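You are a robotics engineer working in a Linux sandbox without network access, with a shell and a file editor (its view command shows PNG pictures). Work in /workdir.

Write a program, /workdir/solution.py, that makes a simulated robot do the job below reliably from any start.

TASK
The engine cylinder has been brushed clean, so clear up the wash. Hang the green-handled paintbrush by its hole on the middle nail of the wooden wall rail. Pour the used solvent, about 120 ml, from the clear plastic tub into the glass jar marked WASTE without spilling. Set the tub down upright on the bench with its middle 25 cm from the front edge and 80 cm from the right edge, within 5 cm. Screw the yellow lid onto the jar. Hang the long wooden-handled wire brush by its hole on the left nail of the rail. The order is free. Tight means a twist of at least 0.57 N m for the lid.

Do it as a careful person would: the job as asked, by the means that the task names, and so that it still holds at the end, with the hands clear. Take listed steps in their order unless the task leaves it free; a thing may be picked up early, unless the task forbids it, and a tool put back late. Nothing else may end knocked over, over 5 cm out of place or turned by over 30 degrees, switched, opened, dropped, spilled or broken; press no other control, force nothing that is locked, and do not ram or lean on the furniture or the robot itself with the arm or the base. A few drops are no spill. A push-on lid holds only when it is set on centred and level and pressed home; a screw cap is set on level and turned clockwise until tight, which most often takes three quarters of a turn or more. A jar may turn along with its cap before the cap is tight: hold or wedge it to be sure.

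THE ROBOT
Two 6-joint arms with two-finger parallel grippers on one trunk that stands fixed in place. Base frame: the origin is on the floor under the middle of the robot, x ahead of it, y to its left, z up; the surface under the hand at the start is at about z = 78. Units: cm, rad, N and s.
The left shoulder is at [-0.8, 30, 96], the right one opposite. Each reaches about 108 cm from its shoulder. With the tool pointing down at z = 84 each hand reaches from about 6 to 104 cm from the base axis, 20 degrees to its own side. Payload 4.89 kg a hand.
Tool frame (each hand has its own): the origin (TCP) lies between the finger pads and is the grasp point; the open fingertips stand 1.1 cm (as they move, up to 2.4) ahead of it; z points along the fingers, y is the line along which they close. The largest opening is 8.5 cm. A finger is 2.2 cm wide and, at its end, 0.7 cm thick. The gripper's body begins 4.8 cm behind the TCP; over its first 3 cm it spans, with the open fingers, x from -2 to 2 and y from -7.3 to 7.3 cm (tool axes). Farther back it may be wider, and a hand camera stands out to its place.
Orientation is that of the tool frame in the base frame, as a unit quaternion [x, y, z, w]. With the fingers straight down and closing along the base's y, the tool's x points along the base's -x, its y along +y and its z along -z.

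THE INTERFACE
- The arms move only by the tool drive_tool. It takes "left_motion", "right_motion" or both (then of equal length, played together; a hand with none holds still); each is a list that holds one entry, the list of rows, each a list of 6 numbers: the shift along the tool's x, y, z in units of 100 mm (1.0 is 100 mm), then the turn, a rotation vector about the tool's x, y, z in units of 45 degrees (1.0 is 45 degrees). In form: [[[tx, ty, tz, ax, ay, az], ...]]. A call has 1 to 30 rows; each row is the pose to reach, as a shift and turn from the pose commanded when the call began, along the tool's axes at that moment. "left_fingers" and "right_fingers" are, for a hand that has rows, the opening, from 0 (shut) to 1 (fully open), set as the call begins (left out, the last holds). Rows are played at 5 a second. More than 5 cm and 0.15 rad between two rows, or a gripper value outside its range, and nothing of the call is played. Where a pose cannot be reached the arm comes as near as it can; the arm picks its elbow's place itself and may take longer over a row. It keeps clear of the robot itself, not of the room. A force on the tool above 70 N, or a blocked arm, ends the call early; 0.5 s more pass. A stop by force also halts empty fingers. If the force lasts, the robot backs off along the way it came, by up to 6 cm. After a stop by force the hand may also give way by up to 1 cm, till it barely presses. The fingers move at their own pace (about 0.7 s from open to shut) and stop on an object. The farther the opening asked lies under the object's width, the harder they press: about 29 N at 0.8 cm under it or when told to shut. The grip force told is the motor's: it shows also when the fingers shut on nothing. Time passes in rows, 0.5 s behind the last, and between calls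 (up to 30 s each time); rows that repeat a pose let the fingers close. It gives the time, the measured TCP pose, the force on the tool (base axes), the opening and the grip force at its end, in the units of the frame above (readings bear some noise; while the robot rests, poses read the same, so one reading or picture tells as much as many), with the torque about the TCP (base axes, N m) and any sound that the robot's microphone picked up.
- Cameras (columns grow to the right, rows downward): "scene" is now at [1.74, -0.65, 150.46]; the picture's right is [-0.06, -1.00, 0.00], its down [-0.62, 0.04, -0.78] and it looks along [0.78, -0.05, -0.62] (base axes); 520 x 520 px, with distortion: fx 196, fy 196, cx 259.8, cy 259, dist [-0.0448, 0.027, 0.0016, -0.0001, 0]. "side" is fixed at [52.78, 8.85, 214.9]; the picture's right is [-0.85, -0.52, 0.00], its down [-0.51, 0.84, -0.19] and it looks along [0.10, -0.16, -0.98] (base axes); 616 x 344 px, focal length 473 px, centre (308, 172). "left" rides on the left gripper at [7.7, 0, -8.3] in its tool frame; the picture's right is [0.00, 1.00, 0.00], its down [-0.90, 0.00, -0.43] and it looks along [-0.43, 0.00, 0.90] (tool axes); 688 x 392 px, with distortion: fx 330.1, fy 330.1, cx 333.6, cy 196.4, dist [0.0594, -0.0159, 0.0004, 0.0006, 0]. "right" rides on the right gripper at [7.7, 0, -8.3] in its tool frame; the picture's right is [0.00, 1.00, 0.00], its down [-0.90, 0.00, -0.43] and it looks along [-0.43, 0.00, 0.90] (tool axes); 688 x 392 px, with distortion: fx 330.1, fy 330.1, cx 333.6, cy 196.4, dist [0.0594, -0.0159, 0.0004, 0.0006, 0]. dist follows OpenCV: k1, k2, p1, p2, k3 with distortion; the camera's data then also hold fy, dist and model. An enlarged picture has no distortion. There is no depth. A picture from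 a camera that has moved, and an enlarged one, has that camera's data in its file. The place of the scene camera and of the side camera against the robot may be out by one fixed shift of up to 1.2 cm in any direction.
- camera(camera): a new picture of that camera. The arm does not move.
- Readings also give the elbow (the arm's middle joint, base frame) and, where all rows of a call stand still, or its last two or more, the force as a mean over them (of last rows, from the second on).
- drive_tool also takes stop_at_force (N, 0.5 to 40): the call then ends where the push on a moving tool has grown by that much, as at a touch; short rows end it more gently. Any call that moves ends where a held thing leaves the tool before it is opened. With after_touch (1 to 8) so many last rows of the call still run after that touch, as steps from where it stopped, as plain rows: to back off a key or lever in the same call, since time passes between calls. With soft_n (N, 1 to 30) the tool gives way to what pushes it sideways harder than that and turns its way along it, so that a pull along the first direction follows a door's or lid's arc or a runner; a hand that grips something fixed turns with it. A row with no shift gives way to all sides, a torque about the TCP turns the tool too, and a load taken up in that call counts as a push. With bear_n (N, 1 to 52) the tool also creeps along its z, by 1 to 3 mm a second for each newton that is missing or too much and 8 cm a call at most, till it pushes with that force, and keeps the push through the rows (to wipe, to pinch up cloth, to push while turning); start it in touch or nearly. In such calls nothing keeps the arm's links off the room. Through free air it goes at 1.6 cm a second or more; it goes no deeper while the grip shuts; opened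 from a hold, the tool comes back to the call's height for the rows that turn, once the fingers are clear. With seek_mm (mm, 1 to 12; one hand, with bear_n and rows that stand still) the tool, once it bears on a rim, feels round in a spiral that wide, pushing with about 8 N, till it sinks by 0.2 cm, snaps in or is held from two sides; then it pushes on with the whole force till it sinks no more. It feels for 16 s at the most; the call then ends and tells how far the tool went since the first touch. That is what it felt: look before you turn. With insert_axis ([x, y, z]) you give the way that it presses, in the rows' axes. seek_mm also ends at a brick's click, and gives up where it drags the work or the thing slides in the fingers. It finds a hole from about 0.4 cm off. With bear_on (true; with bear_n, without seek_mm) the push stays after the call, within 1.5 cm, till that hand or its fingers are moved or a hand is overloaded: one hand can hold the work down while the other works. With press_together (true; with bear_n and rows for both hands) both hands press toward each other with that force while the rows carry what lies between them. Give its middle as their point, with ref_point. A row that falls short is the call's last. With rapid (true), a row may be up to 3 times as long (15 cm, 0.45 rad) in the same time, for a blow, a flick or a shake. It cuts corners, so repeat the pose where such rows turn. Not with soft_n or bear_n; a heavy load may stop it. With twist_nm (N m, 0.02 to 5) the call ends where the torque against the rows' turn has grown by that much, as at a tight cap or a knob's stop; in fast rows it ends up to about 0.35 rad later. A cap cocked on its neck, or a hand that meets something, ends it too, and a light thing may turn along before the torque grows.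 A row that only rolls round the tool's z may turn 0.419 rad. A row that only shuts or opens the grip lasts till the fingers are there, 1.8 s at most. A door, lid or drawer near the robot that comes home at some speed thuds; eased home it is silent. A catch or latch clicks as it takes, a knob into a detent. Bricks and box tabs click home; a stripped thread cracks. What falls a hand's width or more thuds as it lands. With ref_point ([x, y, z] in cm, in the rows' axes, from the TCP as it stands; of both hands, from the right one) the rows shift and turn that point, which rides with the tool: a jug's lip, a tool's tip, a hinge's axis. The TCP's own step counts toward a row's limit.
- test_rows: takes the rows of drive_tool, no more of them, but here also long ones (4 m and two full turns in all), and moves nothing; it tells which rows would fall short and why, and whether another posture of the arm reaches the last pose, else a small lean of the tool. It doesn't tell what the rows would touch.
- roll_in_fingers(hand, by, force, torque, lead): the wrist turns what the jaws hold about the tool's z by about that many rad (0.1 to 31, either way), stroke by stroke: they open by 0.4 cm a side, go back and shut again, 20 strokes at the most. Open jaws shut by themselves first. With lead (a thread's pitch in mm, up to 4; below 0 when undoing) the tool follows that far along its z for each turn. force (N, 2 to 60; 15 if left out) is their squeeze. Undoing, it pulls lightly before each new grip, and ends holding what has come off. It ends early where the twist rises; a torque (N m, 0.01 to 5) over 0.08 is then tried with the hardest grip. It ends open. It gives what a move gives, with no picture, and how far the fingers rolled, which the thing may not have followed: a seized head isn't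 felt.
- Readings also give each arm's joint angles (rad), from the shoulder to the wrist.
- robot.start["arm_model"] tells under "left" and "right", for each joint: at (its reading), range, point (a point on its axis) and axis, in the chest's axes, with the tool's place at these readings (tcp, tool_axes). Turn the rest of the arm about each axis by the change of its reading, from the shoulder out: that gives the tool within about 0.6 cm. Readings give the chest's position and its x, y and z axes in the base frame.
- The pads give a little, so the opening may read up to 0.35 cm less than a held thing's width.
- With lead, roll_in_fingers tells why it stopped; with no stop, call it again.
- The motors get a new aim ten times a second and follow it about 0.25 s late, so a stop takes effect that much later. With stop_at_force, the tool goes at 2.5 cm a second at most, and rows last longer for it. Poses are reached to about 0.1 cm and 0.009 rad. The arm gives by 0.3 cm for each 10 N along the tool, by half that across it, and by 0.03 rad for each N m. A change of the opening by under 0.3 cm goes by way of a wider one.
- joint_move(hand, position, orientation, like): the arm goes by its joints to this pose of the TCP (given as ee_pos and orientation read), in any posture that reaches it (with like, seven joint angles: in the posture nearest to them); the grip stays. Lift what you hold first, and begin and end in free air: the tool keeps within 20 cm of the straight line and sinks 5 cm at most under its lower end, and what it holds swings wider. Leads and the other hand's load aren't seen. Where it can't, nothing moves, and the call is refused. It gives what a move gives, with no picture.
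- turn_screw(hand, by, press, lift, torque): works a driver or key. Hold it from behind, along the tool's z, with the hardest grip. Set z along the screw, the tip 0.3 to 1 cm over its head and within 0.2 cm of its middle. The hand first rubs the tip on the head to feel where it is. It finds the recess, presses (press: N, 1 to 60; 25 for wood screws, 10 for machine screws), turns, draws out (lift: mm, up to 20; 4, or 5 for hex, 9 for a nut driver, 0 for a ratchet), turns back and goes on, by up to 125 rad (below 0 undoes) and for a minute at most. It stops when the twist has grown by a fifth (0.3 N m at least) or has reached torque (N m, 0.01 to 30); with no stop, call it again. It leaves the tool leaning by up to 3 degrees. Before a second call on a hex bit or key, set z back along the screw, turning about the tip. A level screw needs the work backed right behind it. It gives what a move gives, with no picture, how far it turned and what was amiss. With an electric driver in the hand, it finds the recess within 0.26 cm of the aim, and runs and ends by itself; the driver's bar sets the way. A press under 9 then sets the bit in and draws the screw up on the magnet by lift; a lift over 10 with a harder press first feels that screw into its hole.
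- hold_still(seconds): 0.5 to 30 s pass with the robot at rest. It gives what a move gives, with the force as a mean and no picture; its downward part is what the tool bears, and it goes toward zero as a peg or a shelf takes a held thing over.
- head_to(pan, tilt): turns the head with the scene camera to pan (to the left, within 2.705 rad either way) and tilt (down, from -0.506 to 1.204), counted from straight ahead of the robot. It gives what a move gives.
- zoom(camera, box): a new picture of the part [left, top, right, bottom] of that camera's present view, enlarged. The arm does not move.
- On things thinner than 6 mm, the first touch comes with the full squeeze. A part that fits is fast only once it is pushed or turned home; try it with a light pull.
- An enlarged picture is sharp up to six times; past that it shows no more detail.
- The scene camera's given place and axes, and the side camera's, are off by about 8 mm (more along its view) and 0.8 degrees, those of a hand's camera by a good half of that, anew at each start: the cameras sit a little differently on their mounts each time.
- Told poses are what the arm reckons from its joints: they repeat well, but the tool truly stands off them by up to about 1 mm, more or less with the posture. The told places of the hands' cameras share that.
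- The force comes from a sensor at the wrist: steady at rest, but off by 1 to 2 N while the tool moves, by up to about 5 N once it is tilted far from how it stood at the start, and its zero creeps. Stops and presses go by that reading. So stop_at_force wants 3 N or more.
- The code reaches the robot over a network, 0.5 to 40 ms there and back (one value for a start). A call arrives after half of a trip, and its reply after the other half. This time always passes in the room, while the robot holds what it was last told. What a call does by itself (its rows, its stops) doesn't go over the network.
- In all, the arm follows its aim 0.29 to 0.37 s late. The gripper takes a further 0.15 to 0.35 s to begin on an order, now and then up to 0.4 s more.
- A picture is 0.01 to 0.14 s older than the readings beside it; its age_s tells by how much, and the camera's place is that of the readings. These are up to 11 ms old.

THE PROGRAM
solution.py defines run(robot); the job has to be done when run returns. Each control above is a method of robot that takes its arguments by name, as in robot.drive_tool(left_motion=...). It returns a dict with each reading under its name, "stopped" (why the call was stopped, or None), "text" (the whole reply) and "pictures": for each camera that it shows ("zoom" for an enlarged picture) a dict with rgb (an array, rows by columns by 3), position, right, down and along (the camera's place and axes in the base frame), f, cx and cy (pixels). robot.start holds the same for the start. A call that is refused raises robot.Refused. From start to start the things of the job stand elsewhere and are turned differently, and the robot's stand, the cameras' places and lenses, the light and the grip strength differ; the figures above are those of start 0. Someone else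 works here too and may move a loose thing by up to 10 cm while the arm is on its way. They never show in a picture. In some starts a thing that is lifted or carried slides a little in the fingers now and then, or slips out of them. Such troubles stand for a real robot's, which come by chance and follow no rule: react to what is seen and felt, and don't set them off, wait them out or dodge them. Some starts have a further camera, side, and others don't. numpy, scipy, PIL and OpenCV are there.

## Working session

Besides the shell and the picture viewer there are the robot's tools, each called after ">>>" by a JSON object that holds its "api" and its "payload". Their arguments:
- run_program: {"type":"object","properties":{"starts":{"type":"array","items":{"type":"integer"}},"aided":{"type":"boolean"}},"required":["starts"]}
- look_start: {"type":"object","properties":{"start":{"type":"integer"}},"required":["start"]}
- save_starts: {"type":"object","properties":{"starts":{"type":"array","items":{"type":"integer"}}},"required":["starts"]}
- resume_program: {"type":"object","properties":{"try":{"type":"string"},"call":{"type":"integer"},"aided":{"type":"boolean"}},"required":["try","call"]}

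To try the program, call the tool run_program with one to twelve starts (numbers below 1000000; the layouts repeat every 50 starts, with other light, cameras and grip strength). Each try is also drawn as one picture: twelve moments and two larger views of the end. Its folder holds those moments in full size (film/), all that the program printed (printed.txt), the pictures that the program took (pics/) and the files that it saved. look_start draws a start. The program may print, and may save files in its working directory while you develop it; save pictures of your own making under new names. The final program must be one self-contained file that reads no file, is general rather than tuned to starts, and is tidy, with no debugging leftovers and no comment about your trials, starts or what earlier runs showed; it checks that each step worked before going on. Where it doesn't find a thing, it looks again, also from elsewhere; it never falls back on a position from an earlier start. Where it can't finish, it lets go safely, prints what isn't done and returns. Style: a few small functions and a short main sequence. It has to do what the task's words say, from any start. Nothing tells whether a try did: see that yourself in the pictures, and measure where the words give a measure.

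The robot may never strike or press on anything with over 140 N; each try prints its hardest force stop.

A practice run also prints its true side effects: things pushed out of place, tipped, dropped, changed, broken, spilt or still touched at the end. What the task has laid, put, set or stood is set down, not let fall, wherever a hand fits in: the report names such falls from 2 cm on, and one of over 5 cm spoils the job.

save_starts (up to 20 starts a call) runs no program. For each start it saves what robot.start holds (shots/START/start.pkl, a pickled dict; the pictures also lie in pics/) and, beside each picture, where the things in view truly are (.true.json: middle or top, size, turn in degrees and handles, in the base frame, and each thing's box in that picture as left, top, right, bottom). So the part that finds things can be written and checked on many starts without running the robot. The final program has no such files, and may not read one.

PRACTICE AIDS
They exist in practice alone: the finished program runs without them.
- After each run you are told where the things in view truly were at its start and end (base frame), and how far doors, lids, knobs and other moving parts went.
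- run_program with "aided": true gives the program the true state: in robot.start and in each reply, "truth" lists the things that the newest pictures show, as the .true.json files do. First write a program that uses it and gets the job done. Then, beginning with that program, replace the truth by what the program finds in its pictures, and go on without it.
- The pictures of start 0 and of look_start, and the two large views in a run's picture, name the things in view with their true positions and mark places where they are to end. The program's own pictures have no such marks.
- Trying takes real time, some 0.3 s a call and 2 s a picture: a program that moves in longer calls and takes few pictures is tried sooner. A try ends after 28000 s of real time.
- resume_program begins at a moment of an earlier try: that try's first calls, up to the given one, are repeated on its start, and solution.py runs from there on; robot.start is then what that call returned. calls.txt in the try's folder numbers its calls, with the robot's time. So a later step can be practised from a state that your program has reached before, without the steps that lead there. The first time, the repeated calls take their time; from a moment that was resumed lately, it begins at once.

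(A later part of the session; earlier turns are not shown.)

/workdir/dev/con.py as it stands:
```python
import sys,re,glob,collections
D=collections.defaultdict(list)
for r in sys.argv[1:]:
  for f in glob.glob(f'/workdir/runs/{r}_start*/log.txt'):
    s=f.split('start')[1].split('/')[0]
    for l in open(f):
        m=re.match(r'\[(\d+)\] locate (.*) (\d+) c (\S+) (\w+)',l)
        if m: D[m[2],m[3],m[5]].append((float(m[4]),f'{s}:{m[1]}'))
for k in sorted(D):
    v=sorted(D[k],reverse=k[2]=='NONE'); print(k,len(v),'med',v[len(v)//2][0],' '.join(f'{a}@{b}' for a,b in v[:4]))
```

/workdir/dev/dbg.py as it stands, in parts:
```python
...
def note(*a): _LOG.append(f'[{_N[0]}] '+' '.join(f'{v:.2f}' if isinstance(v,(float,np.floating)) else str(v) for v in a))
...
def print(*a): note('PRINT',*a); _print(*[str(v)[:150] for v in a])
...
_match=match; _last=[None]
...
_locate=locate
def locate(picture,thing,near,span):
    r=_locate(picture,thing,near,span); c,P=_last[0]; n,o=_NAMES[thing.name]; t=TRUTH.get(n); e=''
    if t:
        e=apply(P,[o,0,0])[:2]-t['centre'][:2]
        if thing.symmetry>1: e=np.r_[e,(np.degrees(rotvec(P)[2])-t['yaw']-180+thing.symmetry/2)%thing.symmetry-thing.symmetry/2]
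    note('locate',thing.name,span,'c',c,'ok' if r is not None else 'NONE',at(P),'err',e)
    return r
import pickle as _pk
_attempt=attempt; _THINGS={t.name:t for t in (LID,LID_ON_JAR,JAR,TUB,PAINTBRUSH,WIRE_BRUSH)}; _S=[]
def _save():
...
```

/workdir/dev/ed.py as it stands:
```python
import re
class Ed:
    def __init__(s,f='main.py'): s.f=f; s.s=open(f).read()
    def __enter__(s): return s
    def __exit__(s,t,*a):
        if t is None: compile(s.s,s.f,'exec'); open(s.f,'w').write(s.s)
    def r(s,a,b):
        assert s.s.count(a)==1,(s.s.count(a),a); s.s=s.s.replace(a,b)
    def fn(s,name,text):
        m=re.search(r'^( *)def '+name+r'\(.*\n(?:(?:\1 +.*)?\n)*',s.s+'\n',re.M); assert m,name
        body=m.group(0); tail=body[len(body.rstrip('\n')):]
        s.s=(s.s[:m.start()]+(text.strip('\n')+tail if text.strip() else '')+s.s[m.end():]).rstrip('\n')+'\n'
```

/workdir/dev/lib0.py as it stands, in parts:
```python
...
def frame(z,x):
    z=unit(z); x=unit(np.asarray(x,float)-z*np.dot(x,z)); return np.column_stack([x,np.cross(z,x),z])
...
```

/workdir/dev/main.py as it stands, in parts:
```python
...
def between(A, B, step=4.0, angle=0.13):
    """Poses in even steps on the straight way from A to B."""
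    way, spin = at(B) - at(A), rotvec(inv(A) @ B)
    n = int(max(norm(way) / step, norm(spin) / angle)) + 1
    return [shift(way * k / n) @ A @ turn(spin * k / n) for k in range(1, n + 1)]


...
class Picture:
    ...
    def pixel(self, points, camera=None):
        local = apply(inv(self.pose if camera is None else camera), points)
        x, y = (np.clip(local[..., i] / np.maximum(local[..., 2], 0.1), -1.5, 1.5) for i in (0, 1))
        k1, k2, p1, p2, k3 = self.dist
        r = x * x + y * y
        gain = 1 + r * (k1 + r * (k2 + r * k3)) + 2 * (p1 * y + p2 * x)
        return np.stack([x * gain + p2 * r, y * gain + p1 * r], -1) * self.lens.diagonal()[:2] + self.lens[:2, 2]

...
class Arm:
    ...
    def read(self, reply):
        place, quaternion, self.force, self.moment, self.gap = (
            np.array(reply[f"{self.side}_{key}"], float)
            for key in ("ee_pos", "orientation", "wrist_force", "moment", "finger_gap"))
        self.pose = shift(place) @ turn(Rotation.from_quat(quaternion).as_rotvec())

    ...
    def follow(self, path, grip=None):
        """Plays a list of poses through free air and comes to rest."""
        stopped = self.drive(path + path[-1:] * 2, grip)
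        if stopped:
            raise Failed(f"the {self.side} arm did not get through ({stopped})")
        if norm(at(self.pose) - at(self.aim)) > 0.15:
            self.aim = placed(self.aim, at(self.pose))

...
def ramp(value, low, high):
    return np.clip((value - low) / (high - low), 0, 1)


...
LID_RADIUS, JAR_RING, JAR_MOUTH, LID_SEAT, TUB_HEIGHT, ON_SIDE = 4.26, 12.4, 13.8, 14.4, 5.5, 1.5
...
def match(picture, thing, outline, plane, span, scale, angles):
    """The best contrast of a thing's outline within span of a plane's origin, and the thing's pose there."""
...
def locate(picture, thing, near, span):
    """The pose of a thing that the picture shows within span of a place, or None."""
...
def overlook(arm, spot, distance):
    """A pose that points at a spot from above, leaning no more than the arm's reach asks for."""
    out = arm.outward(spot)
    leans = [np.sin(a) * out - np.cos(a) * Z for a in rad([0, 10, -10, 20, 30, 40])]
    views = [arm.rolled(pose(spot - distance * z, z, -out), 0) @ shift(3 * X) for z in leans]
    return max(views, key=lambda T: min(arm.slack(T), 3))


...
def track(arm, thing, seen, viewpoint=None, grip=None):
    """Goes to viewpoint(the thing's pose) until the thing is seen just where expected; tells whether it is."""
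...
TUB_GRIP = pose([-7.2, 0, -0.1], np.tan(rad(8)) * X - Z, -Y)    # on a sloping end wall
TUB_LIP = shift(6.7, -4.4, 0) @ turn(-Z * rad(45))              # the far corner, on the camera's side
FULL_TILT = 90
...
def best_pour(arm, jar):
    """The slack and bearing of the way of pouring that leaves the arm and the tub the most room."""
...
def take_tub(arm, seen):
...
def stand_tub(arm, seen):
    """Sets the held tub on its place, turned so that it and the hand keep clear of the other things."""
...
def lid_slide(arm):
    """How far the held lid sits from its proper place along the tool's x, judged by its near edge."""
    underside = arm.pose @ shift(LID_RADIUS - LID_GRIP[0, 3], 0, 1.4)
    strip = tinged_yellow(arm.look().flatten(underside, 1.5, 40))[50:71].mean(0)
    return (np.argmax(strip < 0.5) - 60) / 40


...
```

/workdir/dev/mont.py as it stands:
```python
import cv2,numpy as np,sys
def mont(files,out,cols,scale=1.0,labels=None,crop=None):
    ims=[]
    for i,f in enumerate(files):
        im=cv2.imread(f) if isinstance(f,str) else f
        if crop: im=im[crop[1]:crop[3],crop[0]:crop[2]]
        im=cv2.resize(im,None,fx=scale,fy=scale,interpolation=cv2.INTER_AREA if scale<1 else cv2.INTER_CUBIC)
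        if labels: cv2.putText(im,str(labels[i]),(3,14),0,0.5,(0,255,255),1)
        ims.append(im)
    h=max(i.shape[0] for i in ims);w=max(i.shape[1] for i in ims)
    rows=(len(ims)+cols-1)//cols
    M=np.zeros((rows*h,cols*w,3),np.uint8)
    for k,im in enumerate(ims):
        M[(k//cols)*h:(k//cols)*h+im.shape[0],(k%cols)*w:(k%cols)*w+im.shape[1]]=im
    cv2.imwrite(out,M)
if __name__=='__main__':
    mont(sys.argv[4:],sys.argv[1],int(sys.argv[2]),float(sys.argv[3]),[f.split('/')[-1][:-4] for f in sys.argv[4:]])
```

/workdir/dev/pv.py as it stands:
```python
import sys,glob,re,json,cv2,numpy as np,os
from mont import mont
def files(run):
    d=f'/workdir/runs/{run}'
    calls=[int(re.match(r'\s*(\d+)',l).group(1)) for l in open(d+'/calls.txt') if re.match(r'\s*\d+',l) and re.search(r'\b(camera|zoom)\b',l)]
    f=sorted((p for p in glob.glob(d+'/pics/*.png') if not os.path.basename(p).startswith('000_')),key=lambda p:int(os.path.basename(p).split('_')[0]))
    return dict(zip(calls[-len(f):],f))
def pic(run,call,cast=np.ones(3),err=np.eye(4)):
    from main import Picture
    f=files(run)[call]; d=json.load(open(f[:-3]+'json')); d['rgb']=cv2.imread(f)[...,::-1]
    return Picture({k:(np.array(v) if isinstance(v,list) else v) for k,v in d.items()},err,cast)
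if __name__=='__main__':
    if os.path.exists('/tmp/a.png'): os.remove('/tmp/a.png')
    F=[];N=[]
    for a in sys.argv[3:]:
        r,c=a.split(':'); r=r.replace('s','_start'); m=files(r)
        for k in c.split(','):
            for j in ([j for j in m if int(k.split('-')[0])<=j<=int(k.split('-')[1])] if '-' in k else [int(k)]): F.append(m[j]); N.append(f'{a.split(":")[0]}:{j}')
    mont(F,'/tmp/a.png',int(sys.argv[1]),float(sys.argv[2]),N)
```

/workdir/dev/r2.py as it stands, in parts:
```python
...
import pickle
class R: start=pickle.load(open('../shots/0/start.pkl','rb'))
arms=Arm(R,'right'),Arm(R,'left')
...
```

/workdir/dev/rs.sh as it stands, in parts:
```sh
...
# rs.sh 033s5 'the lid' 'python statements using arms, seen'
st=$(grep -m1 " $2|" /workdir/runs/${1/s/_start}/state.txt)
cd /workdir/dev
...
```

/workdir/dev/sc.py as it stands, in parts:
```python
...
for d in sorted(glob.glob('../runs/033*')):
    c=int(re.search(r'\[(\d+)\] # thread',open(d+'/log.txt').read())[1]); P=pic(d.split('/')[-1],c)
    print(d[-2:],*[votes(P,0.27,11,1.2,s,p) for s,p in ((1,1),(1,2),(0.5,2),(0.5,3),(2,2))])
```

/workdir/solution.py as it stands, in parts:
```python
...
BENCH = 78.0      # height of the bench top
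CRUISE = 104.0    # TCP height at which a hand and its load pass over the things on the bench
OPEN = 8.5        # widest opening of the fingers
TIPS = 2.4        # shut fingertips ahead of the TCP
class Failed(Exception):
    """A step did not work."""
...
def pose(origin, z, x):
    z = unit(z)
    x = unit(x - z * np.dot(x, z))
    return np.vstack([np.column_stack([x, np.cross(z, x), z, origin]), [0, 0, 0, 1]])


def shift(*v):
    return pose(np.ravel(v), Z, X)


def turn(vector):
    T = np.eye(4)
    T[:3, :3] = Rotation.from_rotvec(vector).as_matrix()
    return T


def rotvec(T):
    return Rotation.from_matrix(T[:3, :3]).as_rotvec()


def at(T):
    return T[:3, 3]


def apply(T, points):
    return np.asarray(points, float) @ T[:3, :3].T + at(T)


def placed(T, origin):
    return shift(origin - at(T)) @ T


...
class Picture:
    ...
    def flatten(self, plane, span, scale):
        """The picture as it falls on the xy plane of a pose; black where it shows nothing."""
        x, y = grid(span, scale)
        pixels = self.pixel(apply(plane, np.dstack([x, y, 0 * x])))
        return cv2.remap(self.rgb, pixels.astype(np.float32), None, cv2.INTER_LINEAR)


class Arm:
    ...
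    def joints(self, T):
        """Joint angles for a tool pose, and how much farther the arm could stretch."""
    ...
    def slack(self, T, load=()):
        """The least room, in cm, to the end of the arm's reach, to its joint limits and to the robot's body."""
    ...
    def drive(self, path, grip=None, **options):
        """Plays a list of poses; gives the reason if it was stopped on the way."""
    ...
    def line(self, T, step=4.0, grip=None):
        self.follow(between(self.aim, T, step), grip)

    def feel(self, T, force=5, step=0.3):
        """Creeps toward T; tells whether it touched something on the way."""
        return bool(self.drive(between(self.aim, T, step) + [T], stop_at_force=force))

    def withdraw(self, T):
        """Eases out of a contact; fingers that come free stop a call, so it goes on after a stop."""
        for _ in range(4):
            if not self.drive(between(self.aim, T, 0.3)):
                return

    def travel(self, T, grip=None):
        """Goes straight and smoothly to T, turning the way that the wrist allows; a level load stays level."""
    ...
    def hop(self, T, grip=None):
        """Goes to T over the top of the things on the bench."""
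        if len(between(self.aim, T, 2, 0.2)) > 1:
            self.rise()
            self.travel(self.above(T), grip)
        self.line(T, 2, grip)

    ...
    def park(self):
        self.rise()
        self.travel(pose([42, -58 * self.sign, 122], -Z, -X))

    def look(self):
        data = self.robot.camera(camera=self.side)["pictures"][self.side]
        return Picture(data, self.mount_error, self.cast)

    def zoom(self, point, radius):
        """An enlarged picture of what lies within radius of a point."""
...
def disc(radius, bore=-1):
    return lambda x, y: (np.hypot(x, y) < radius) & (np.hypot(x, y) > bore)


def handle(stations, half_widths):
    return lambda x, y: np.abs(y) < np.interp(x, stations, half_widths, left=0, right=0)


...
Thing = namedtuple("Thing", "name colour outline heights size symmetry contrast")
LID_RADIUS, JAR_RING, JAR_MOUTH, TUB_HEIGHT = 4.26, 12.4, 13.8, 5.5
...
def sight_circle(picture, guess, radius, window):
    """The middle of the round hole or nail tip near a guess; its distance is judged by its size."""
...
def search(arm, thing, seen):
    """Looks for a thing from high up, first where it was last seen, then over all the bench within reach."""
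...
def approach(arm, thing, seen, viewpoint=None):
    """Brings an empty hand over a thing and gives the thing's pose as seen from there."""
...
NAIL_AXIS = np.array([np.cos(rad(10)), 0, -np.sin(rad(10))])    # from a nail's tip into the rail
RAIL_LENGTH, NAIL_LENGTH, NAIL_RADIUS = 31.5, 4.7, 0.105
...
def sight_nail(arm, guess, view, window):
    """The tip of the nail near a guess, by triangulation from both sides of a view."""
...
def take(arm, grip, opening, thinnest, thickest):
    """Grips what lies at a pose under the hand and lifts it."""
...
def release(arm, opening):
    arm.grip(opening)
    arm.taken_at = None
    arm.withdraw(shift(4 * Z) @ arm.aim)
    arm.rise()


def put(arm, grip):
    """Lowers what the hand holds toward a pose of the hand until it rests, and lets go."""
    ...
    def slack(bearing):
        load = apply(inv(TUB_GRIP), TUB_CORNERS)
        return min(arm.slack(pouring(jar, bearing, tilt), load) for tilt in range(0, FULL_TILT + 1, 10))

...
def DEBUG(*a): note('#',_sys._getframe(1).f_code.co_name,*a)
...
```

```bash
cd /workdir/dev; python3 - <<'E'
from ed import Ed
import re
with Ed() as e:
    a=e.s.index('# hole, waist: the x'); b=e.s.index('# ---------------------------------------------------------------- emptying the tub')
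    e.s=e.s[:a]+'''# hole, waist: the x of these on the brush; bore: the hole's radius; sink: how far the fingertips go under the outline;
# nail: the y of its nail from the rail's middle
Brush = namedtuple("Brush", "thing hole waist bore sink opening nail")
PAINTBRUSH = Brush(GREEN_HANDLE, 4.05, -2.45, 0.27, 0.35, 3.0, 0)
WIRE_BRUSH = Brush(WOODEN_STOCK, 12.25, 2, 0.44, 2.9, 4.5, 11)
SHANK = 6.5       # from the fingers to the hole
LEAN = rad(7)     # of a hand on a brush, so that its camera looks straight through the hole
THREADED = 2.6    # how far a hole is pushed past the nail's tip


def brush_grip(arm, brush, place, x=0, lean=0):
    """The hand's pose at an x along a brush."""
    sink = min(brush.sink, place[2, 3] - BENCH - 0.3)
    grip = place @ pose(x * X, np.tan(lean) * X - Z, X) @ shift((sink - TIPS) * Z)
    return arm.rolled(grip, np.clip(arm.joints(grip)[0][5], -3, 3))


def hanging_grip(arm, brush, place):
    return brush_grip(arm, brush, place, brush.hole - SHANK, LEAN)


def on_side(place):
    return np.isclose(place[2, 3], BENCH + ON_SIDE)


def find_tufts(picture, place):
    """For the wire brush on its side: its pose with the right end forward, and the sign of the y that its tufts are at."""
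    def ripple(choice):
        strip = picture.flatten(choice[0] @ shift(-7, 2 * choice[1], 0), 4, 10)[34:47].mean(axis=(0, 2))
        return np.abs(np.fft.rfft(strip * np.hanning(len(strip))))[9:14].max()

    return max(((place @ turn(Z * angle), side) for angle in (0, np.pi) for side in (1, -1)), key=ripple)


def lay_out(arm, brush, seen):
    """Lays a brush flat on a free part of the bench, where either arm reaches it."""
    place = seen.pop(brush.thing)
    place, tufts = find_tufts(arm.look(), place) if on_side(place) else (place, 0)
    grip = max((brush_grip(arm, brush, place @ shift(brush.waist * X) @ turn(Z * a)) for a in (0, np.pi)), key=arm.slack)
    height = min(height for height, _ in brush.thing.outlines) if place[2, 3] > BENCH + TUB_HEIGHT else place[2, 3] - BENCH
    goal = seen[brush.thing] = pose(free_spot(seen) + height * Z, Z, -X)
    take(arm, grip, brush.opening, 0.8, 2.8)
    if tufts:
        rolled = goal @ turn(Z * np.pi * (tufts < 0)) @ turn(X * tufts * rad(55))
        arm.hop(shift(1.3 * Z) @ rolled @ inv(place) @ grip)
        release(arm, arm.gap + 1.5)
    else:
        put(arm, max((goal @ turn(Z * yaw) @ inv(place) @ grip for yaw in (0, 0.5, -0.5)), key=arm.slack))


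def take_brush(arm, brush, seen):
    """Picks a brush up; gives the pose of its hole in the tool frame, with z through the hole."""
    place = approach(arm, brush.thing, seen, lambda place: shift(14 * Z) @ hanging_grip(arm, brush, place))
    if on_side(place):
        raise Failed("it lies on its side")
    grip = hanging_grip(arm, brush, place)
    take(arm, grip, brush.opening, 0.8, 2.8)
    return inv(grip) @ place @ pose([brush.hole, 0, 0.3], -Z, X)


def sight_hole(arm, brush, hole):
    """The pose of the held brush's hole as it is now: the brush may have slid or swung in the fingers."""
    if arm.gap < 0.5:
        raise Failed("it slipped out of the fingers")
    guess = at(arm.pose @ hole)
    found = apply(inv(arm.pose), sight_circle(arm.zoom(guess, 2.5), guess, brush.bore, 2))
    shank = found - apply(hole, -SHANK * X)
    return pose(found, np.cross(shank, Y), shank)


def nail_frame(arm, tip, hole):
    """The most upright pose of a hole on a nail's tip that the arm can push home, and the slack that this leaves."""
    frames = [shift(tip) @ turn(Z * arm.sign * yaw) @ pose(0 * tip, NAIL_AXIS, Z) @ turn(-Z * arm.sign * roll)
              for roll, yaw in rad([(15, 0), (22, 0), (30, 0), (35, 3), (40, 6), (45, 8)])]
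    slacks = [min(arm.slack(frame @ shift(THREADED * Z) @ inv(hole)), 1.2) for frame in frames]
    return frames[np.argmax(slacks)], max(slacks)


def plan_hanging(arms, brush, tip):
    """The first of the arms that reaches the nail, and the brush with as deep a grip as that reach allows."""
    for sink in np.linspace(brush.sink, brush.sink / 2, 5):
        hole = shift((TIPS - sink) * Z) @ turn(-Y * LEAN) @ shift(SHANK, 0, -0.3)
        for arm in arms:
            if nail_frame(arm, tip, hole)[1] > 0.6:
                return arm, brush._replace(sink=sink)
    raise Failed("the nail is out of reach")


def thread(arm, brush, hole, tip):
    """Slips the hole of the held brush over a nail; tells whether it went on."""
    def before(distance):
        return nail @ shift(-distance * Z) @ inv(hole)

    nail, _ = nail_frame(arm, tip, hole)
    arm.travel(before(24))
    arm.travel(shift(6 * Z) @ before(10))
    hole = sight_hole(arm, brush, hole)
    nail, _ = nail_frame(arm, tip, hole)
    nail = placed(nail, sight_nail(arm, tip, before(5), 1.2))
    arm.line(before(2), 1)
    hole = sight_hole(arm, brush, hole)
    for _ in range(4):
        miss = at(inv(nail) @ arm.pose @ hole) * [1, 1, 0]
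        if norm(miss) < 0.05:
            break
        arm.drive([shift(-nail[:3, :3] @ miss) @ arm.aim] * 4)
    arm.feel(shift(-nail[:3, 2] * at(inv(nail) @ arm.pose @ hole)[2]) @ arm.aim, 4, 0.2)
    arm.feel(shift(NAIL_AXIS * THREADED) @ arm.aim, 4, 0.2)
    offset = at(arm.pose @ sight_hole(arm, brush, hole)) - at(nail)
    DEBUG(offset, at(hole), np.degrees(rotvec(hole)))
    if offset @ NAIL_AXIS > THREADED - 1.3 and norm(np.cross(offset, NAIL_AXIS)) < brush.bore + 0.1:
        return True
    arm.withdraw(before(3))
    return False


def hangs(picture, brush, tip):
    """Whether a picture shows the brush's handle coming down from a nail."""
    plane = pose(tip + THREADED * NAIL_AXIS - 6 * Z, X, Y)
    DEBUG(brush.thing.colour(picture.flatten(plane, 2, 4), 4).max(1).mean())
    return brush.thing.colour(picture.flatten(plane, 2, 4), 4).max(1).mean() > 0.6


def fetch_brush(arms, brush, seen, tip):
    """Gets a brush into a hand that reaches its nail; gives that arm and the hole's pose in its tool frame."""
    near, far = sorted(arms, key=lambda arm: arm.sign * seen[brush.thing][1, 3])
    place = approach(near, brush.thing, seen)
    arm, brush = plan_hanging((near, far), brush, tip)
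    if on_side(place) or min(arm.slack(shift(z * Z) @ hanging_grip(arm, brush, place)) for z in (0, 14)) < 0.6:
        lay_out(near, brush, seen)
    if arm is far:
        near.park()
    return arm, take_brush(arm, brush, seen)


def hang(arms, seen, brush):
    guess = seen["rail"] + brush.nail * Y - NAIL_LENGTH * NAIL_AXIS
    scout = arms[int(guess[1] > 0)]
    tip = sight_nail(scout, guess, pose(guess, NAIL_AXIS, -Z) @ shift(-4, 0, -18), 3.5)
    already = hangs(scout.look(), brush, tip)
    scout.park()
    if not already:
        arm, hole = fetch_brush(arms, brush, seen, tip)
        arm.travel(placed(arm.aim, [62, tip[1] - 15 * arm.sign, CRUISE + 14]))
        if not any(thread(arm, brush, hole, tip) for _ in range(2)):
            raise Failed("the hole did not go over the nail")
        for opening in (3.5, 5, 6.5, OPEN):
            arm.grip(opening)
        arm.taken_at = None
        arm.withdraw(shift(-3 * X) @ arm.aim)
        arm.line(shift(-15 * X) @ arm.aim, 1)
        if not hangs(arm.look(), brush, tip):
            raise Failed("it is not seen hanging on the nail")
        arm.park()
    del seen[brush.thing]


'''+e.s[b:]
    a=e.s.index('GREEN_HANDLE = handle('); b=e.s.index('# ---------------------------------------------------------------- seeing')
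    e.s=e.s[:a]+'''HANDLE_FACE = handle([-6, -5, -4, -2.8, 0, 2.2, 4, 5, 6], [1.75, 1.3, 0.75, 0.65, 0.95, 1.2, 1.0, 0.65, 0])
STOCK_FACE = handle([-13.3, -13, -12, -1, 0.5, 2, 10, 12.2, 13, 13.3], [0, 0.9, 1.5, 1.5, 1.05, 0.95, 1.17, 1.17, 0.75, 0])
STOCK_EDGE = handle([-13.3, 13.3], [0.8, 0.8])
LID = Thing("lid", yellow, ((1.4, disc(LID_RADIUS)),), 4.3, 1, 0.5)
LID_ON_JAR = Thing("lid on the jar", yellow, ((LID_SEAT, disc(LID_RADIUS)),), 4.3, 1, 0.6)
JAR = Thing("jar", yellow_streak, ((JAR_RING, disc(4.18, 3.82)),), 5.0, 1, 0.28)
TUB = Thing("tub", pale_streak, ((TUB_HEIGHT, tub_rim),), 8.8, 180, 0.36)
GREEN_HANDLE = Thing("paintbrush", green, ((TUB_HEIGHT + 0.6, HANDLE_FACE), (0.6, HANDLE_FACE)), 6.3, 360, 0.5)
WOODEN_STOCK = Thing("wire brush", wood, ((3.4, STOCK_FACE), (0.7, STOCK_FACE), (ON_SIDE, STOCK_EDGE)), 13.3, 360, 0.58)


'''+e.s[b:]
    e.fn('clearance','''
def clearance(points, seen, but):
    """The least level distance from points to the things seen on the bench, but for one."""
    others = [thing for thing in seen if isinstance(thing, Thing) and thing is not but]
    return min((norm((points - at(seen[thing]))[..., :2], axis=-1).min() - thing.size for thing in others), default=np.inf)


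def free_spot(seen, thing):
    """A place on the bench, between the arms, with room for a thing."""
    spots = [seen["tub's place"] + [x, y, 0] for x in (5, 0) for y in (0, 8, -8, 15, -15, 22, -22)]
    return max(spots, key=lambda spot: min(clearance(spot + np.outer([-1, 0, 1], thing.size * X), seen, thing), 9))
''')
    e.r("place = seen.pop(brush.thing)","place = seen[brush.thing]")
    e.r("free_spot(seen) +","free_spot(seen, brush.thing) +")
    e.r("clearance(outline, seen, (JAR, LID, WIRE_BRUSH))","clearance(outline, seen, TUB)")
    e.r("clearance(outline, seen, (JAR, TUB))","clearance(outline, seen, LID)")
    e.r("search(right, PAINTBRUSH, seen)","search(right, GREEN_HANDLE, seen)")
    e.r("search(left, WIRE_BRUSH, seen)","search(left, WOODEN_STOCK, seen)")
    e.r("    arm.withdraw(placed(arm.aim, at(start)))\n","    arm.withdraw(placed(arm.aim, at(start)))\n    arm.grip(OPEN)\n")
E
grep -n "def pass_brush" -A16 main_v1.py ../solution.py | head -60
python3 pv.py 3 0.75 033s87:187,190 033s86:195,198 033s52:151,154 2>&1 | tail -1
```

```text
main_v1.py:579:def pass_brush(giver, taker, brush, seen):
main_v1.py-580-    """Lays a brush on a free part of the bench, where the other arm reaches it."""
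main_v1.py-581-    places = [shift(seen["tub's place"] + [x, y, brush.heights[-1]]) for x in (5, 0) for y in (0, 8, -8, 15, -15)]
main_v1.py-582-    others = {LID, JAR, TUB, PAINTBRUSH, WIRE_BRUSH} - {brush}
main_v1.py-583-    place = max(places, key=lambda P: min(clearance(apply(P, [-8 * X, 4 * X]), seen, others) - 6, 3))
main_v1.py-584-    place = place @ turn(Z * np.pi)
main_v1.py-585-    take_brush(giver, brush, seen)
main_v1.py-586-    put(giver, grip_on(giver, brush, place))
main_v1.py-587-    seen[brush] = place
main_v1.py-588-    giver.park()
main_v1.py-589-
main_v1.py-590-
main_v1.py-591-def thread(arm, brush, tip):
main_v1.py-592-    """Slips the hole of the held brush over a nail."""
main_v1.py-593-    def before(distance):
main_v1.py-594-        return nail @ shift(-distance * Z) @ inv(hole)
main_v1.py-595-
--
../solution.py:586:def pass_brush(giver, taker, brush, seen):
../solution.py-587-    """Lays a brush on a free part of the bench, where the other arm reaches it."""
../solution.py-588-    places = [shift(seen["tub's place"] + [x, y, brush.heights[-1]]) for x in (5, 0) for y in (0, 8, -8, 15, -15)]
../solution.py-589-    others = {LID, JAR, TUB, PAINTBRUSH, WIRE_BRUSH} - {brush}
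../solution.py-590-    place = max(places, key=lambda P: min(clearance(apply(P, [-8 * X, 4 * X]), seen, others) - 6, 3))
../solution.py-591-    place = place @ turn(Z * np.pi)
../solution.py-592-    take_brush(giver, brush, seen)
../solution.py-593-    put(giver, grip_on(giver, brush, place))
../solution.py-594-    seen[brush] = place
../solution.py-595-    giver.park()
../solution.py-596-
../solution.py-597-
../solution.py-598-def thread(arm, brush, tip):
../solution.py-599-    """Slips the hole of the held brush over a nail."""
../solution.py-600-    def before(distance):
../solution.py-601-        return nail @ shift(-distance * Z) @ inv(hole)
../solution.py-602-
KeyError: 154
```

View /tmp/a.png

```text
The path /tmp/a.png does not exist. Please provide a valid path.
```

```bash
cd /workdir/dev; grep -c "def fetch_brush" main.py; python3 pv.py 3 0.75 033s87:187,190 033s86:195,198 033s52:145-156 2>&1 | tail -1; ls -la /tmp/a.png
```

```text
1
-rw-r--r-- 1 agent agent 1199808 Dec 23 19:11 /tmp/a.png
```

View /tmp/a.png

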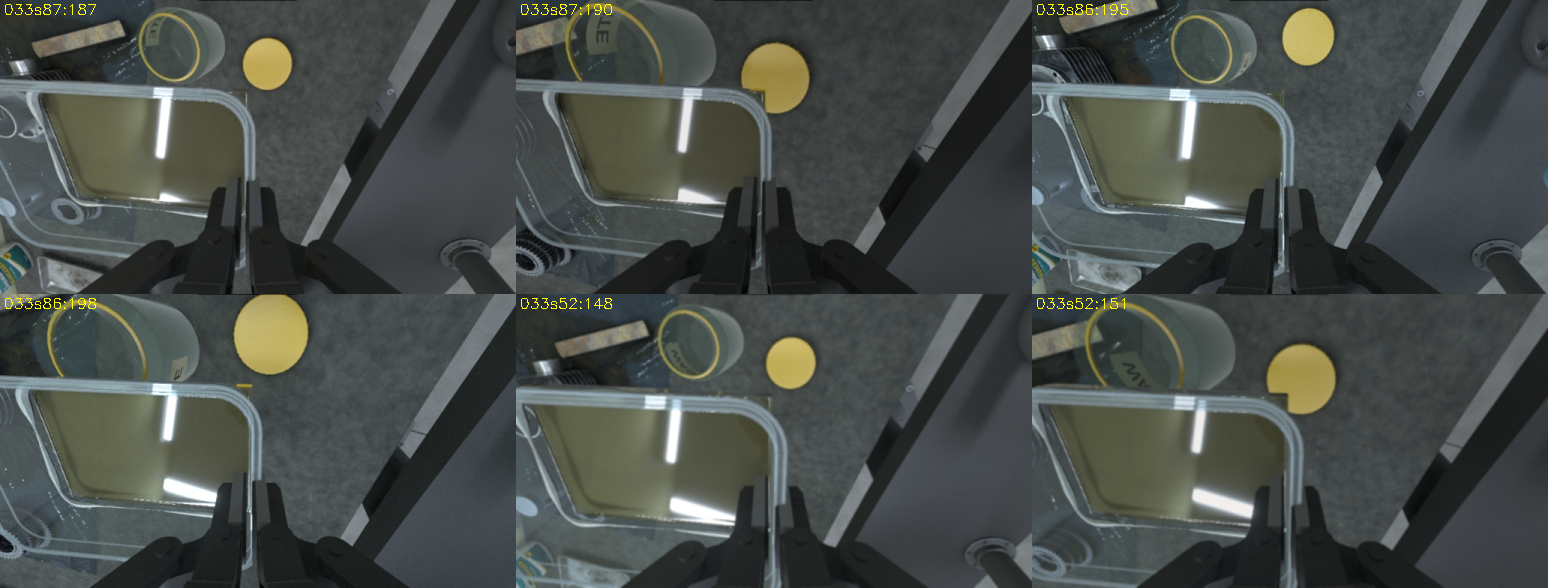

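```bash
cd /workdir/dev; cat > t9.py <<'E'
import builtins; builtins.DEBUG=lambda *a:None
from main import *
from pv import pic,files
import re,glob,sys
np.set_printoptions(precision=2,suppress=True,linewidth=200)
def olive(rgb,scale):
    r,g,b=cv2.split(rgb); return ramp((np.minimum(r,g)-b)/(np.maximum(r,g)+10),0.05,0.2)
POOL=Thing('p',olive,((0,lambda x,y:(abs(x)<6.7)&(abs(y)<4.3)),),8,180,0.3)
for d in sorted(glob.glob('/workdir/runs/033_start*')):
    run=d.split('/')[-1]
    st=[l for l in open(d+'/state.txt') if 'the tub|' in l]
    if not st: continue
    m,c=eval(st[0].split('|')[1])[1][0]
    L=open(d+'/log.txt').read().split('\n'); held=False; inh=None; calls=[]
    for l in L:
        if 'STEP the lid' in l: break
        if '~ wash tub' in l and 'inhand' in l: inh=l.split(']',2)[2]; held=True
        if held and 'locate jar' in l: calls.append((int(l[1:l.index(']')]),inh))
    import pickle
    for call,inh in calls[:2]:
        P=pic(run,call,np.array(c),np.array(m))
        mount=pose([7.7,0,-8.3],[-0.43,0,0.9],Y)
        s=pickle.load(open('../shots/0/start.pkl','rb'))
        class R: start=s
        tool=P.pose@inv(np.array(m))@inv(Arm(R,'right').mount)
        tub=tool@inv(TUB_GRIP)
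        out=[]
        for th,dz,span in ((TUB,0,0.4),(POOL,4.3,1)):
            f=[(match(P,th,th.outlines[0][1],tub@shift(0,0,-dz-k),span,8,[0]),k) for k in np.arange(-1,3.1,0.25)]
            (cc,T),k=max(f,key=lambda a:a[0][0]); out+=[round(cc,2),k,at(inv(tub)@T)[:2],'|']
        print(run[9:],call,*out,inh.replace("('inhand', array",''))
E
python3 t9.py
```

```text
52 148 0.35 0.75 [0.13 0.12] | 0.63 -0.25 [0.38 0.62] |  -144.00 1 ([-0.02, -7.39,  0.41]))
52 151 0.37 0.75 [0.12 0.12] | 0.62 0.25 [1.   0.88] |  -165.00 1 ([ 0.08, -6.81,  5.01]))
62 156 0.38 2.75 [0.25 0.25] | 0.72 1.0 [0.75 0.37] |  -144.00 1 ([ 0.01, -7.3 ,  0.54]))
62 159 0.41 0.75 [ 0.12 -0.25] | 0.74 1.25 [1.  0.5] |  165.00 1 ([-0.07, -6.61,  6.1 ]))
63 153 0.33 -0.25 [ 0.   -0.12] | 0.72 0.25 [1.   0.75] |  -144.00 1 ([-0.07, -7.39,  0.49]))
63 156 0.35 0.75 [0.   0.13] | 0.72 0.25 [1.   0.75] |  -175.00 1 ([-0.02, -6.8 ,  5.13]))
65 304 0.3 0.0 [ 0.12 -0.12] | 0.76 0.0 [0.75 0.62] |  -144.00 2 ([ 0.  , -7.44,  0.42]))
65 307 0.32 1.0 [0.12 0.25] | 0.78 0.0 [0.75 0.63] |  175.00 2 ([-0.11, -6.81,  5.  ]))
70 156 0.31 0.5 [0. 0.] | 0.82 0.25 [1.   0.62] |  -144.00 2 ([ 0.02, -7.4 ,  0.58]))
70 159 0.31 0.75 [0.   0.12] | 0.81 0.25 [1.   0.62] |  125.00 2 ([ 0.  , -6.74,  5.17]))
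72 148 0.3 0.25 [0. 0.] | 0.76 0.0 [0.88 0.88] |  -144.00 2 ([-0.07, -7.39,  0.42]))
72 151 0.29 0.5 [0. 0.] | 0.79 0.25 [1. 1.] |  175.00 1 ([-0.12, -6.81,  5.05]))
78 147 0.3 1.75 [0.25 0.5 ] | 0.77 0.0 [1.   0.62] |  -144.00 1 ([-0.17, -7.35,  0.53]))
78 150 0.29 1.75 [0.25 0.5 ] | 0.84 0.25 [1.   0.75] |  165.00 1 ([-0.12, -6.7 ,  5.1 ]))
86 195 0.34 2.25 [0.25 0.12] | 0.69 1.0 [0.25 0.38] |  -144.00 1 ([ 0.08, -7.36,  0.54]))
86 198 0.38 1.25 [ 0.25 -0.12] | 0.66 1.25 [0.5 0.5] |  -165.00 0 ([-0.06, -6.71,  6.71]))
87 187 0.4 2.0 [0.12 0.  ] | 0.73 2.0 [0.5 0.5] |  -144.00 1 ([ 0.01, -7.37,  2.45]))
87 190 0.41 2.0 [0.12 0.  ] | 0.7 2.0 [0.5  0.62] |  -165.00 1 ([-0.06, -6.67,  7.  ]))
91 158 0.32 2.25 [0.25 0.38] | 0.77 0.75 [1.   0.62] |  -144.00 1 ([-0.08, -7.3 ,  0.51]))
91 161 0.35 0.25 [-0.   -0.25] | 0.8 0.75 [1.   0.63] |  155.00 1 ([ 0.01, -6.78,  5.77]))
94 154 0.3 1.0 [0.13 0.25] | 0.71 0.25 [1.   0.75] |  -144.00 1 ([-0.13, -7.53,  0.56]))
94 157 0.29 1.0 [0.12 0.25] | 0.73 0.25 [1.   0.88] |  -175.00 2 ([-0.04, -6.81,  5.1 ]))
99 233 0.33 0.75 [0.   0.12] | 0.7 0.0 [0.88 0.75] |  -144.00 1 ([ 0.14, -7.47,  0.47]))
99 236 0.36 0.75 [0.   0.12] | 0.72 0.0 [0.88 0.75] |  175.00 1 ([ 0.11, -6.72,  5.03]))
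```

```bash
cd /workdir/dev; python3 - <<'E'
s=open('t9.py').read()
a=s.index('        out=[]'); 
s=s[:a]+'''        r,g,b=cv2.split(P.flatten(tub@pose([1.5,4.4,-5.5],Y,X),3.5,10))
        tint=np.clip((np.minimum(r,g)-b)/(g+10),0,0.2).mean(1)
        steps=np.convolve(tint,[1]*8+[-1]*8,'valid')/8
        print(run[9:],call,round(steps.max(),2),round((np.argmax(steps)+7.5)/10+2,2),inh.replace("('inhand', array",''))
'''
open('t9b.py','w').write(s)
E
python3 t9b.py | awk 'NR%2==0'
```

```text
52 151 0.12 3.95  -165.00 1 ([ 0.08, -6.81,  5.01]))
62 159 0.18 5.05  165.00 1 ([-0.07, -6.61,  6.1 ]))
63 156 0.16 3.95  -175.00 1 ([-0.02, -6.8 ,  5.13]))
65 307 0.18 3.95  175.00 2 ([-0.11, -6.81,  5.  ]))
70 159 0.19 4.05  125.00 2 ([ 0.  , -6.74,  5.17]))
72 151 0.19 3.85  175.00 1 ([-0.12, -6.81,  5.05]))
78 150 0.16 3.95  165.00 1 ([-0.12, -6.7 ,  5.1 ]))
86 198 0.1 5.35  -165.00 0 ([-0.06, -6.71,  6.71]))
87 190 0.08 5.85  -165.00 1 ([-0.06, -6.67,  7.  ]))
91 161 0.17 4.65  155.00 1 ([ 0.01, -6.78,  5.77]))
94 157 0.17 3.95  -175.00 2 ([-0.04, -6.81,  5.1 ]))
99 236 0.17 3.85  175.00 1 ([ 0.11, -6.72,  5.03]))
```

```bash
cd /workdir/dev; python3 - <<'E'
from ed import Ed
with Ed() as e:
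    e.r("TUB_GRIP = pose([-7.2, 0, -0.1], np.tan(rad(8)) * X - Z, -Y)    # on","TUB_GRIP = pose([-7.1, 0, -1.1], np.tan(rad(8)) * X - Z, -Y)    # on")
    e.fn('pouring','''
def pouring(jar, bearing, tilt):
    """The tub's pose when tipped by tilt degrees over its far corner, close above the jar's mouth."""
    lift = JAR_MOUTH - JAR_RING + np.interp(tilt, [0, 45, 80], [8.5, 5.2, 2.4])
    return shift(at(jar)) @ turn(Z * bearing) @ shift(-0.8, 0, lift) @ turn(Y * rad(tilt)) @ inv(TUB_LIP)
''')
    e.r("arm.slack(pouring(jar, bearing, tilt), load)","arm.slack(pouring(jar, bearing, tilt) @ TUB_GRIP, load)")
    e.fn('pour','''
def tub_slide(arm):
    """How far the held tub has slid down the fingers, judged by the solvent's level on its far wall."""
    wall = arm.pose @ inv(TUB_GRIP) @ pose([1.5, 4.4, -SOLVENT_LEVEL - 1.5], Y, X)
    tint = olive(arm.look().flatten(wall, 3.5, 10)).mean(1)
    steps = np.convolve(tint, [1] * 8 + [-1] * 8, "valid") / 8
    DEBUG(steps.max(), (np.argmax(steps) - 12) / 10)
    return max(np.argmax(steps) - 12, 0) / 10 if steps.max() > 0.25 else 0


def pour(arm, seen):
    def ready(jar):
        return shift(3 * Z) @ pouring(jar, best_pour(arm, jar)[1], 0) @ TUB_GRIP

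    if not track(arm, JAR, seen, lambda jar: shift(14 * Z) @ ready(jar)) or not track(arm, JAR, seen, ready):
        raise Failed("the jar is no longer where it was")
    slack, bearing = best_pour(arm, seen[JAR])
    if slack < 0:
        raise Failed("there is no room to pour")
    arm.travel(shift(3 * Z) @ pouring(seen[JAR], bearing, 0) @ TUB_GRIP)
    slide = tub_slide(arm)
    if slide > 2.3:
        raise Failed("the tub has slid too far in the fingers")
    path = [pouring(seen[JAR], bearing, tilt) @ TUB_GRIP @ shift(-slide * Z) for tilt in range(FULL_TILT + 1)]
    arm.line(path[0], 1)
    stopped = arm.drive(path[:24:3] + path[24:] + path[-1:] * 15)
    reached = np.argmin([norm(rotvec(inv(arm.aim) @ T)) for T in path])
    seen["poured"] = reached > FULL_TILT - 3
    back = [shift(2 * Z) @ T for T in path[reached:0:-4] + path[:1]]
    arm.follow(between(arm.aim, back[0], 1) + back)
    if stopped:
        raise Failed(f"the pour was cut short ({stopped})")
''')
    e.r("FULL_TILT = 90\n","SOLVENT_LEVEL = 4.0                                             # under the rim\nFULL_TILT = 90\n")
    e.r('''def yellow_streak(rgb, scale):''','''def olive(rgb):
    r, g, b = cv2.split(rgb)
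    return ramp((np.minimum(r, g) - b) / (g + 10), 0, 0.2)


def yellow_streak(rgb, scale):''')
    e.fn('empty_tub','''
def empty_tub(arms, seen):
    arm = arms[0]
    approach(arm, JAR, seen)
    take_tub(arm, seen)
    if not seen.get("poured"):
        pour(arm, seen)
    stand_tub(arm, seen)
    tub = approach(arm, TUB, seen)
    if norm((at(tub) - seen["tub's place"])[:2]) > 3:
        raise Failed("the tub stands off its place")
    seen["poured"] = np.median(olive(arm.look().flatten(shift(-5 * Z) @ tub, 2.5, 4))) < 0.85
    if not seen["poured"]:
        raise Failed("there is solvent left in the tub")
''')
    e.r("OPEN, 7.0, 8.45)","OPEN, 7.0, 8.45, gently=True)")
    e.r("    slide = lid_slide(arm)\n","    arm.grip(0)\n    slide = lid_slide(arm)\n")
    e.r("    if abs(slide) > 1:\n","    if arm.gap < 6.5 or abs(slide) > 1:\n")
    e.r('''    """Tries a step up to four times; tells whether it worked."""
    for _ in range(4):''','''    """Tries a step up to seven times; tells whether it worked."""
    for _ in range(7):''')
with Ed('dbg.py') as e:
    e.r("def DEBUG(*a): note('#',_sys._getframe(1).f_code.co_name,*a)","""_last=[None]
def DEBUG(*a):
    n=_sys._getframe(1).f_code.co_name
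    if n=='locate': _last[0]=a
    else: note('#',n,*a)""")
    e.r("""_match=match; _last=[None]
def match(*a):
    _last[0]=_match(*a); return _last[0]
""","")
    e.r("c,P=_last[0];","c,P,cs=_last[0];")
    e.r("at(P),'err',e)","at(P),'err',e,*(cs if len(cs)>1 else []))")
    e.r("np.round(v,5).tolist()","np.round(np.array(v,float),5).tolist()")
E
cat > t10.py <<'E'
import builtins
_l=[None]
def D(*a): _l[0]=a
builtins.DEBUG=D
from main import *
from pv import pic,files
import re,glob,sys
np.set_printoptions(precision=2,suppress=True,linewidth=200)
def cal(run,i):
    st=[l for l in open(f'/workdir/runs/{run}/state.txt')][-1]
    m,c=eval(st.split('|')[1])[1][i]; return np.array(c),np.array(m)
if __name__=='__main__':
  for d in sorted(glob.glob('/workdir/runs/033_start*')):
    run=d.split('/')[-1]; n=0
    for l in open(d+'/log.txt'):
        m=re.match(r'\[(\d+)\] locate wire brush (\d+) c (\S+) (\S+) \[(.*?)\] err(.*)',l)
        if not m: continue
        n+=1
        if n>2 and (run[9:],int(m[1])) not in [('65',161),('65',167),('99',188),('99',191),('86',141),('86',154)]: continue
        P=pic(run,int(m[1]),*cal(run,1)); near=np.array(m[5].split(),float)
        r=locate(P,WOODEN_STOCK,near,int(m[2])); c,T,cs=_l[0]
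        ex=''
        if on_side(T): Q,s=find_tufts(P,T); ex=(round(np.degrees(rotvec(Q)[2])),s)
        print(run[9:],m[1],m[2],m[3],'->',np.array(cs),at(T)-near*[1,1,0],ex)
E
python3 t10.py
```

```text
52 47 45 0.69 -> [0.69 0.64 0.38] [ 0.05 -0.03 81.4 ] 
52 99 13 0.89 -> [0.89 0.7  0.44] [ 0.   0.  81.4] 
62 49 45 0.84 -> [0.84 0.72 0.44] [ 0.   0.  81.4] 
62 101 13 0.91 -> [0.91 0.73 0.44] [ 0.   0.  81.4] 
63 47 45 0.63 -> [0.63 0.61 0.43] [ 0.   0.  81.4] 
63 101 13 0.85 -> [0.85 0.65 0.39] [ 0.   0.  81.4] 
65 47 45 0.71 -> [0.71 0.61 0.43] [ 0.   0.  81.4] 
65 144 13 0.87 -> [0.87 0.68 0.44] [ 0.   0.  81.4] 
65 161 13 0.71 -> [0.58 0.71 0.84] [-0.4  -0.25 79.5 ] (-138, 1)
65 167 13 0.62 -> [0.56 0.62 0.87] [ 0.85  0.71 79.5 ] (-138, 1)
70 47 45 0.70 -> [0.7  0.6  0.45] [-0.02  0.02 81.4 ] 
70 103 13 0.89 -> [0.89 0.71 0.45] [ 0.   0.  81.4] 
72 47 45 0.76 -> [0.76 0.64 0.43] [ 0.   0.  81.4] 
72 98 13 0.90 -> [0.9  0.71 0.43] [ 0.   0.  81.4] 
78 47 45 0.80 -> [0.8  0.69 0.43] [ 0.   0.  81.4] 
78 99 13 0.90 -> [0.9  0.71 0.44] [ 0.   0.  81.4] 
86 47 45 0.62 -> [0.62 0.56 0.36] [ 0.   0.  81.4] 
86 102 13 0.88 -> [0.88 0.68 0.43] [-0.06  0.03 81.4 ] 
86 141 13 0.59 -> [0.48 0.59 0.52] [ 0.   0.  78.7] 
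86 154 13 0.64 -> [0.59 0.64 0.87] [ 2.68 -1.56 79.5 ] (150, 1)
87 47 45 0.74 -> [0.74 0.64 0.43] [ 0.21 -0.12 81.4 ] 
87 100 13 0.87 -> [0.87 0.69 0.41] [ 0.   0.  81.4] 
91 53 45 0.61 -> [0.61 0.57 0.42] [ 0.   0.  81.4] 
91 106 13 0.84 -> [0.84 0.66 0.4 ] [ 0.   0.  81.4] 
94 47 45 0.69 -> [0.69 0.59 0.45] [-0.   -0.06 81.4 ] 
94 103 13 0.88 -> [0.88 0.69 0.44] [ 0.   0.  81.4] 
99 47 45 0.73 -> [0.73 0.62 0.42] [ 0.   0.  81.4] 
99 119 13 0.88 -> [0.88 0.69 0.44] [ 0.03  0.08 81.4 ] 
99 188 45 0.69 -> [0.68 0.69 0.79] [-0.94 -0.66 79.5 ] (50, 1)
99 191 13 0.64 -> [0.58 0.64 0.88] [-0.91 -1.02 79.5 ] (49, 1)
```

```bash
cd /workdir/dev; python3 - <<'E'
from ed import Ed
with Ed() as e:
    e.r('def locate(picture, thing, near, span):\n','def locate(picture, thing, near, span, strictness=1.0):\n')
    e.r("contrast > thing.contrast else","contrast > strictness * thing.contrast else")
    e.fn('search','''
def search(arm, thing, seen):
    """Likely poses of a thing: where it was last seen, then what shows from high up over all the bench within reach."""
    spots = [np.array([x, y * arm.sign, BENCH]) for x, y in ((42, -30), (66, -28), (35, -12), (60, 0), (40, -55))]
    if thing in seen:
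        spots.insert(0, at(seen[thing]))
        yield seen[thing]
    for spot in spots:
        arm.hop(overlook(arm, spot, 42), OPEN)
        place = locate(arm.look(), thing, spot, 45, 0.8)
        if place is not None:
            yield place
''')
    e.fn('approach','''
def approach(arm, thing, seen, viewpoint=None):
    """Brings an empty hand over a thing and gives the thing's pose as seen from there."""
    for place in search(arm, thing, seen):
        seen[thing] = place
        if track(arm, thing, seen, viewpoint, OPEN):
            return seen[thing]
    raise Failed(f"the {thing.name} is nowhere to be seen")
''')
    for t in ('right, JAR','right, GREEN_HANDLE','left, WOODEN_STOCK'): e.r(f'search({t}, seen)',f'approach({t}, seen)')
E
cat > t11.py <<'E'
from t10 import *
from t10 import _l
out=[]
for r,c in (('65',167),('99',191),('86',154)):
    run='033_start'+r
    l=[l for l in open(f'/workdir/runs/{run}/log.txt') if l.startswith(f'[{c}] locate')][0]
    near=np.array(re.search(r'ok \[(.*?)\]',l)[1].split(),float)
    P=pic(run,c,*cal(run,1)); T=locate(P,WOODEN_STOCK,near,13); Q,s=find_tufts(P,T)
    im=np.ascontiguousarray(np.uint8(np.clip(P.rgb,0,255))[...,::-1])
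    cv2.circle(im,tuple(P.pixel(apply(Q,[14.5,0,0])).astype(int).tolist()),5,(0,0,255),-1)
    cv2.circle(im,tuple(P.pixel(apply(Q,[-7,4.5*s,0])).astype(int).tolist()),5,(0,255,0),-1)
    out.append(cv2.resize(im,None,fx=.7,fy=.7))
cv2.imwrite('/tmp/a.png',np.hstack(out))
E
python3 t11.py; python3 con.py 033 | cut -c1-200; cat main.py dbg.py > ../solution.py
```

```text
('jar', '13', 'ok') 66 med 0.8 0.49@94:157 0.52@87:190 0.53@78:150 0.53@86:198
('jar', '45', 'ok') 12 med 0.75 0.47@78:25 0.5@72:25 0.67@62:25 0.73@65:25
('lid', '13', 'NONE') 6 med 0.33 0.46@86:273 0.44@86:293 0.37@86:284 0.33@86:259
('lid', '13', 'ok') 39 med 0.87 0.6@91:185 0.65@72:175 0.65@91:16 0.7@78:32
('lid', '45', 'NONE') 4 med 0.48 0.5@86:263 0.49@86:266 0.48@91:7 0.01@91:10
('lid', '45', 'ok') 15 med 0.72 0.53@86:247 0.55@86:289 0.58@87:7 0.64@72:7
('lid on the jar', '13', 'NONE') 1 med 0.69 0.69@72:192
('lid on the jar', '13', 'ok') 16 med 0.94 0.76@72:198 0.83@72:258 0.85@72:260 0.86@72:288
('lid on the jar', '45', 'ok') 1 med 0.77 0.77@72:195
('paintbrush', '13', 'ok') 14 med 0.88 0.87@52:61 0.87@99:78 0.88@65:61 0.88@70:60
('paintbrush', '45', 'ok') 12 med 0.58 0.54@52:27 0.55@62:27 0.55@94:27 0.56@63:27
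('tub', '13', 'ok') 40 med 0.65 0.57@62:148 0.57@99:225 0.58@52:140 0.58@70:148
('tub', '45', 'NONE') 5 med 0.29 0.32@94:137 0.31@65:287 0.29@91:141 0.29@63:136
('tub', '45', 'ok') 12 med 0.58 0.36@99:216 0.5@78:133 0.51@52:134 0.53@86:181
('wire brush', '13', 'NONE') 2 med 0.07 0.13@87:126 0.07@99:183
('wire brush', '13', 'ok') 28 med 0.85 0.59@86:141 0.62@65:165 0.62@65:167 0.62@65:208
('wire brush', '45', 'ok') 14 med 0.7 0.61@91:53 0.62@86:47 0.62@87:131 0.63@63:47
```

View /tmp/a.png

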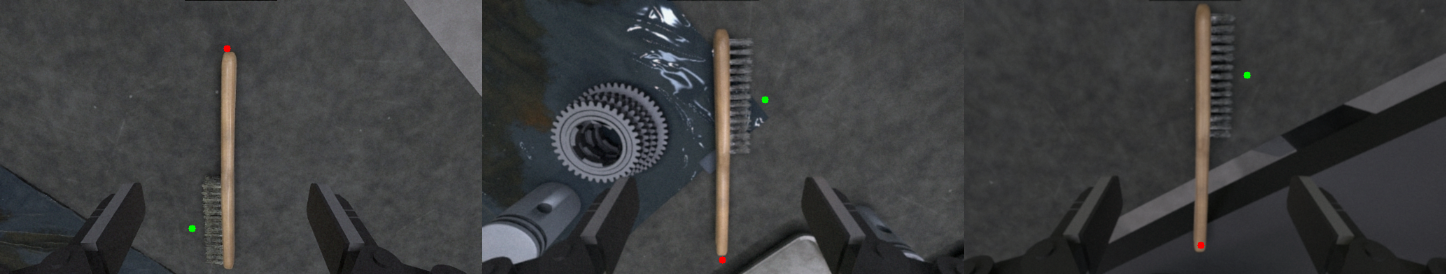

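```bash
cd /workdir/dev; sed -i 's/def locate(picture,thing,near,span):/def locate(picture,thing,near,span,*a):/; s/r=_locate(picture,thing,near,span);/r=_locate(picture,thing,near,span,*a);/' dbg.py; sed -i 's/(LID,LID_ON_JAR,JAR,TUB,PAINTBRUSH,WIRE_BRUSH)/(LID,LID_ON_JAR,JAR,TUB,GREEN_HANDLE,WOODEN_STOCK)/' dbg.py; cat main.py dbg.py > ../solution.py; cd ..; python3 -c "import solution"; python3 -m pyflakes solution.py 2>&1 | head
```

```text
python3.13: No module named pyflakes
```

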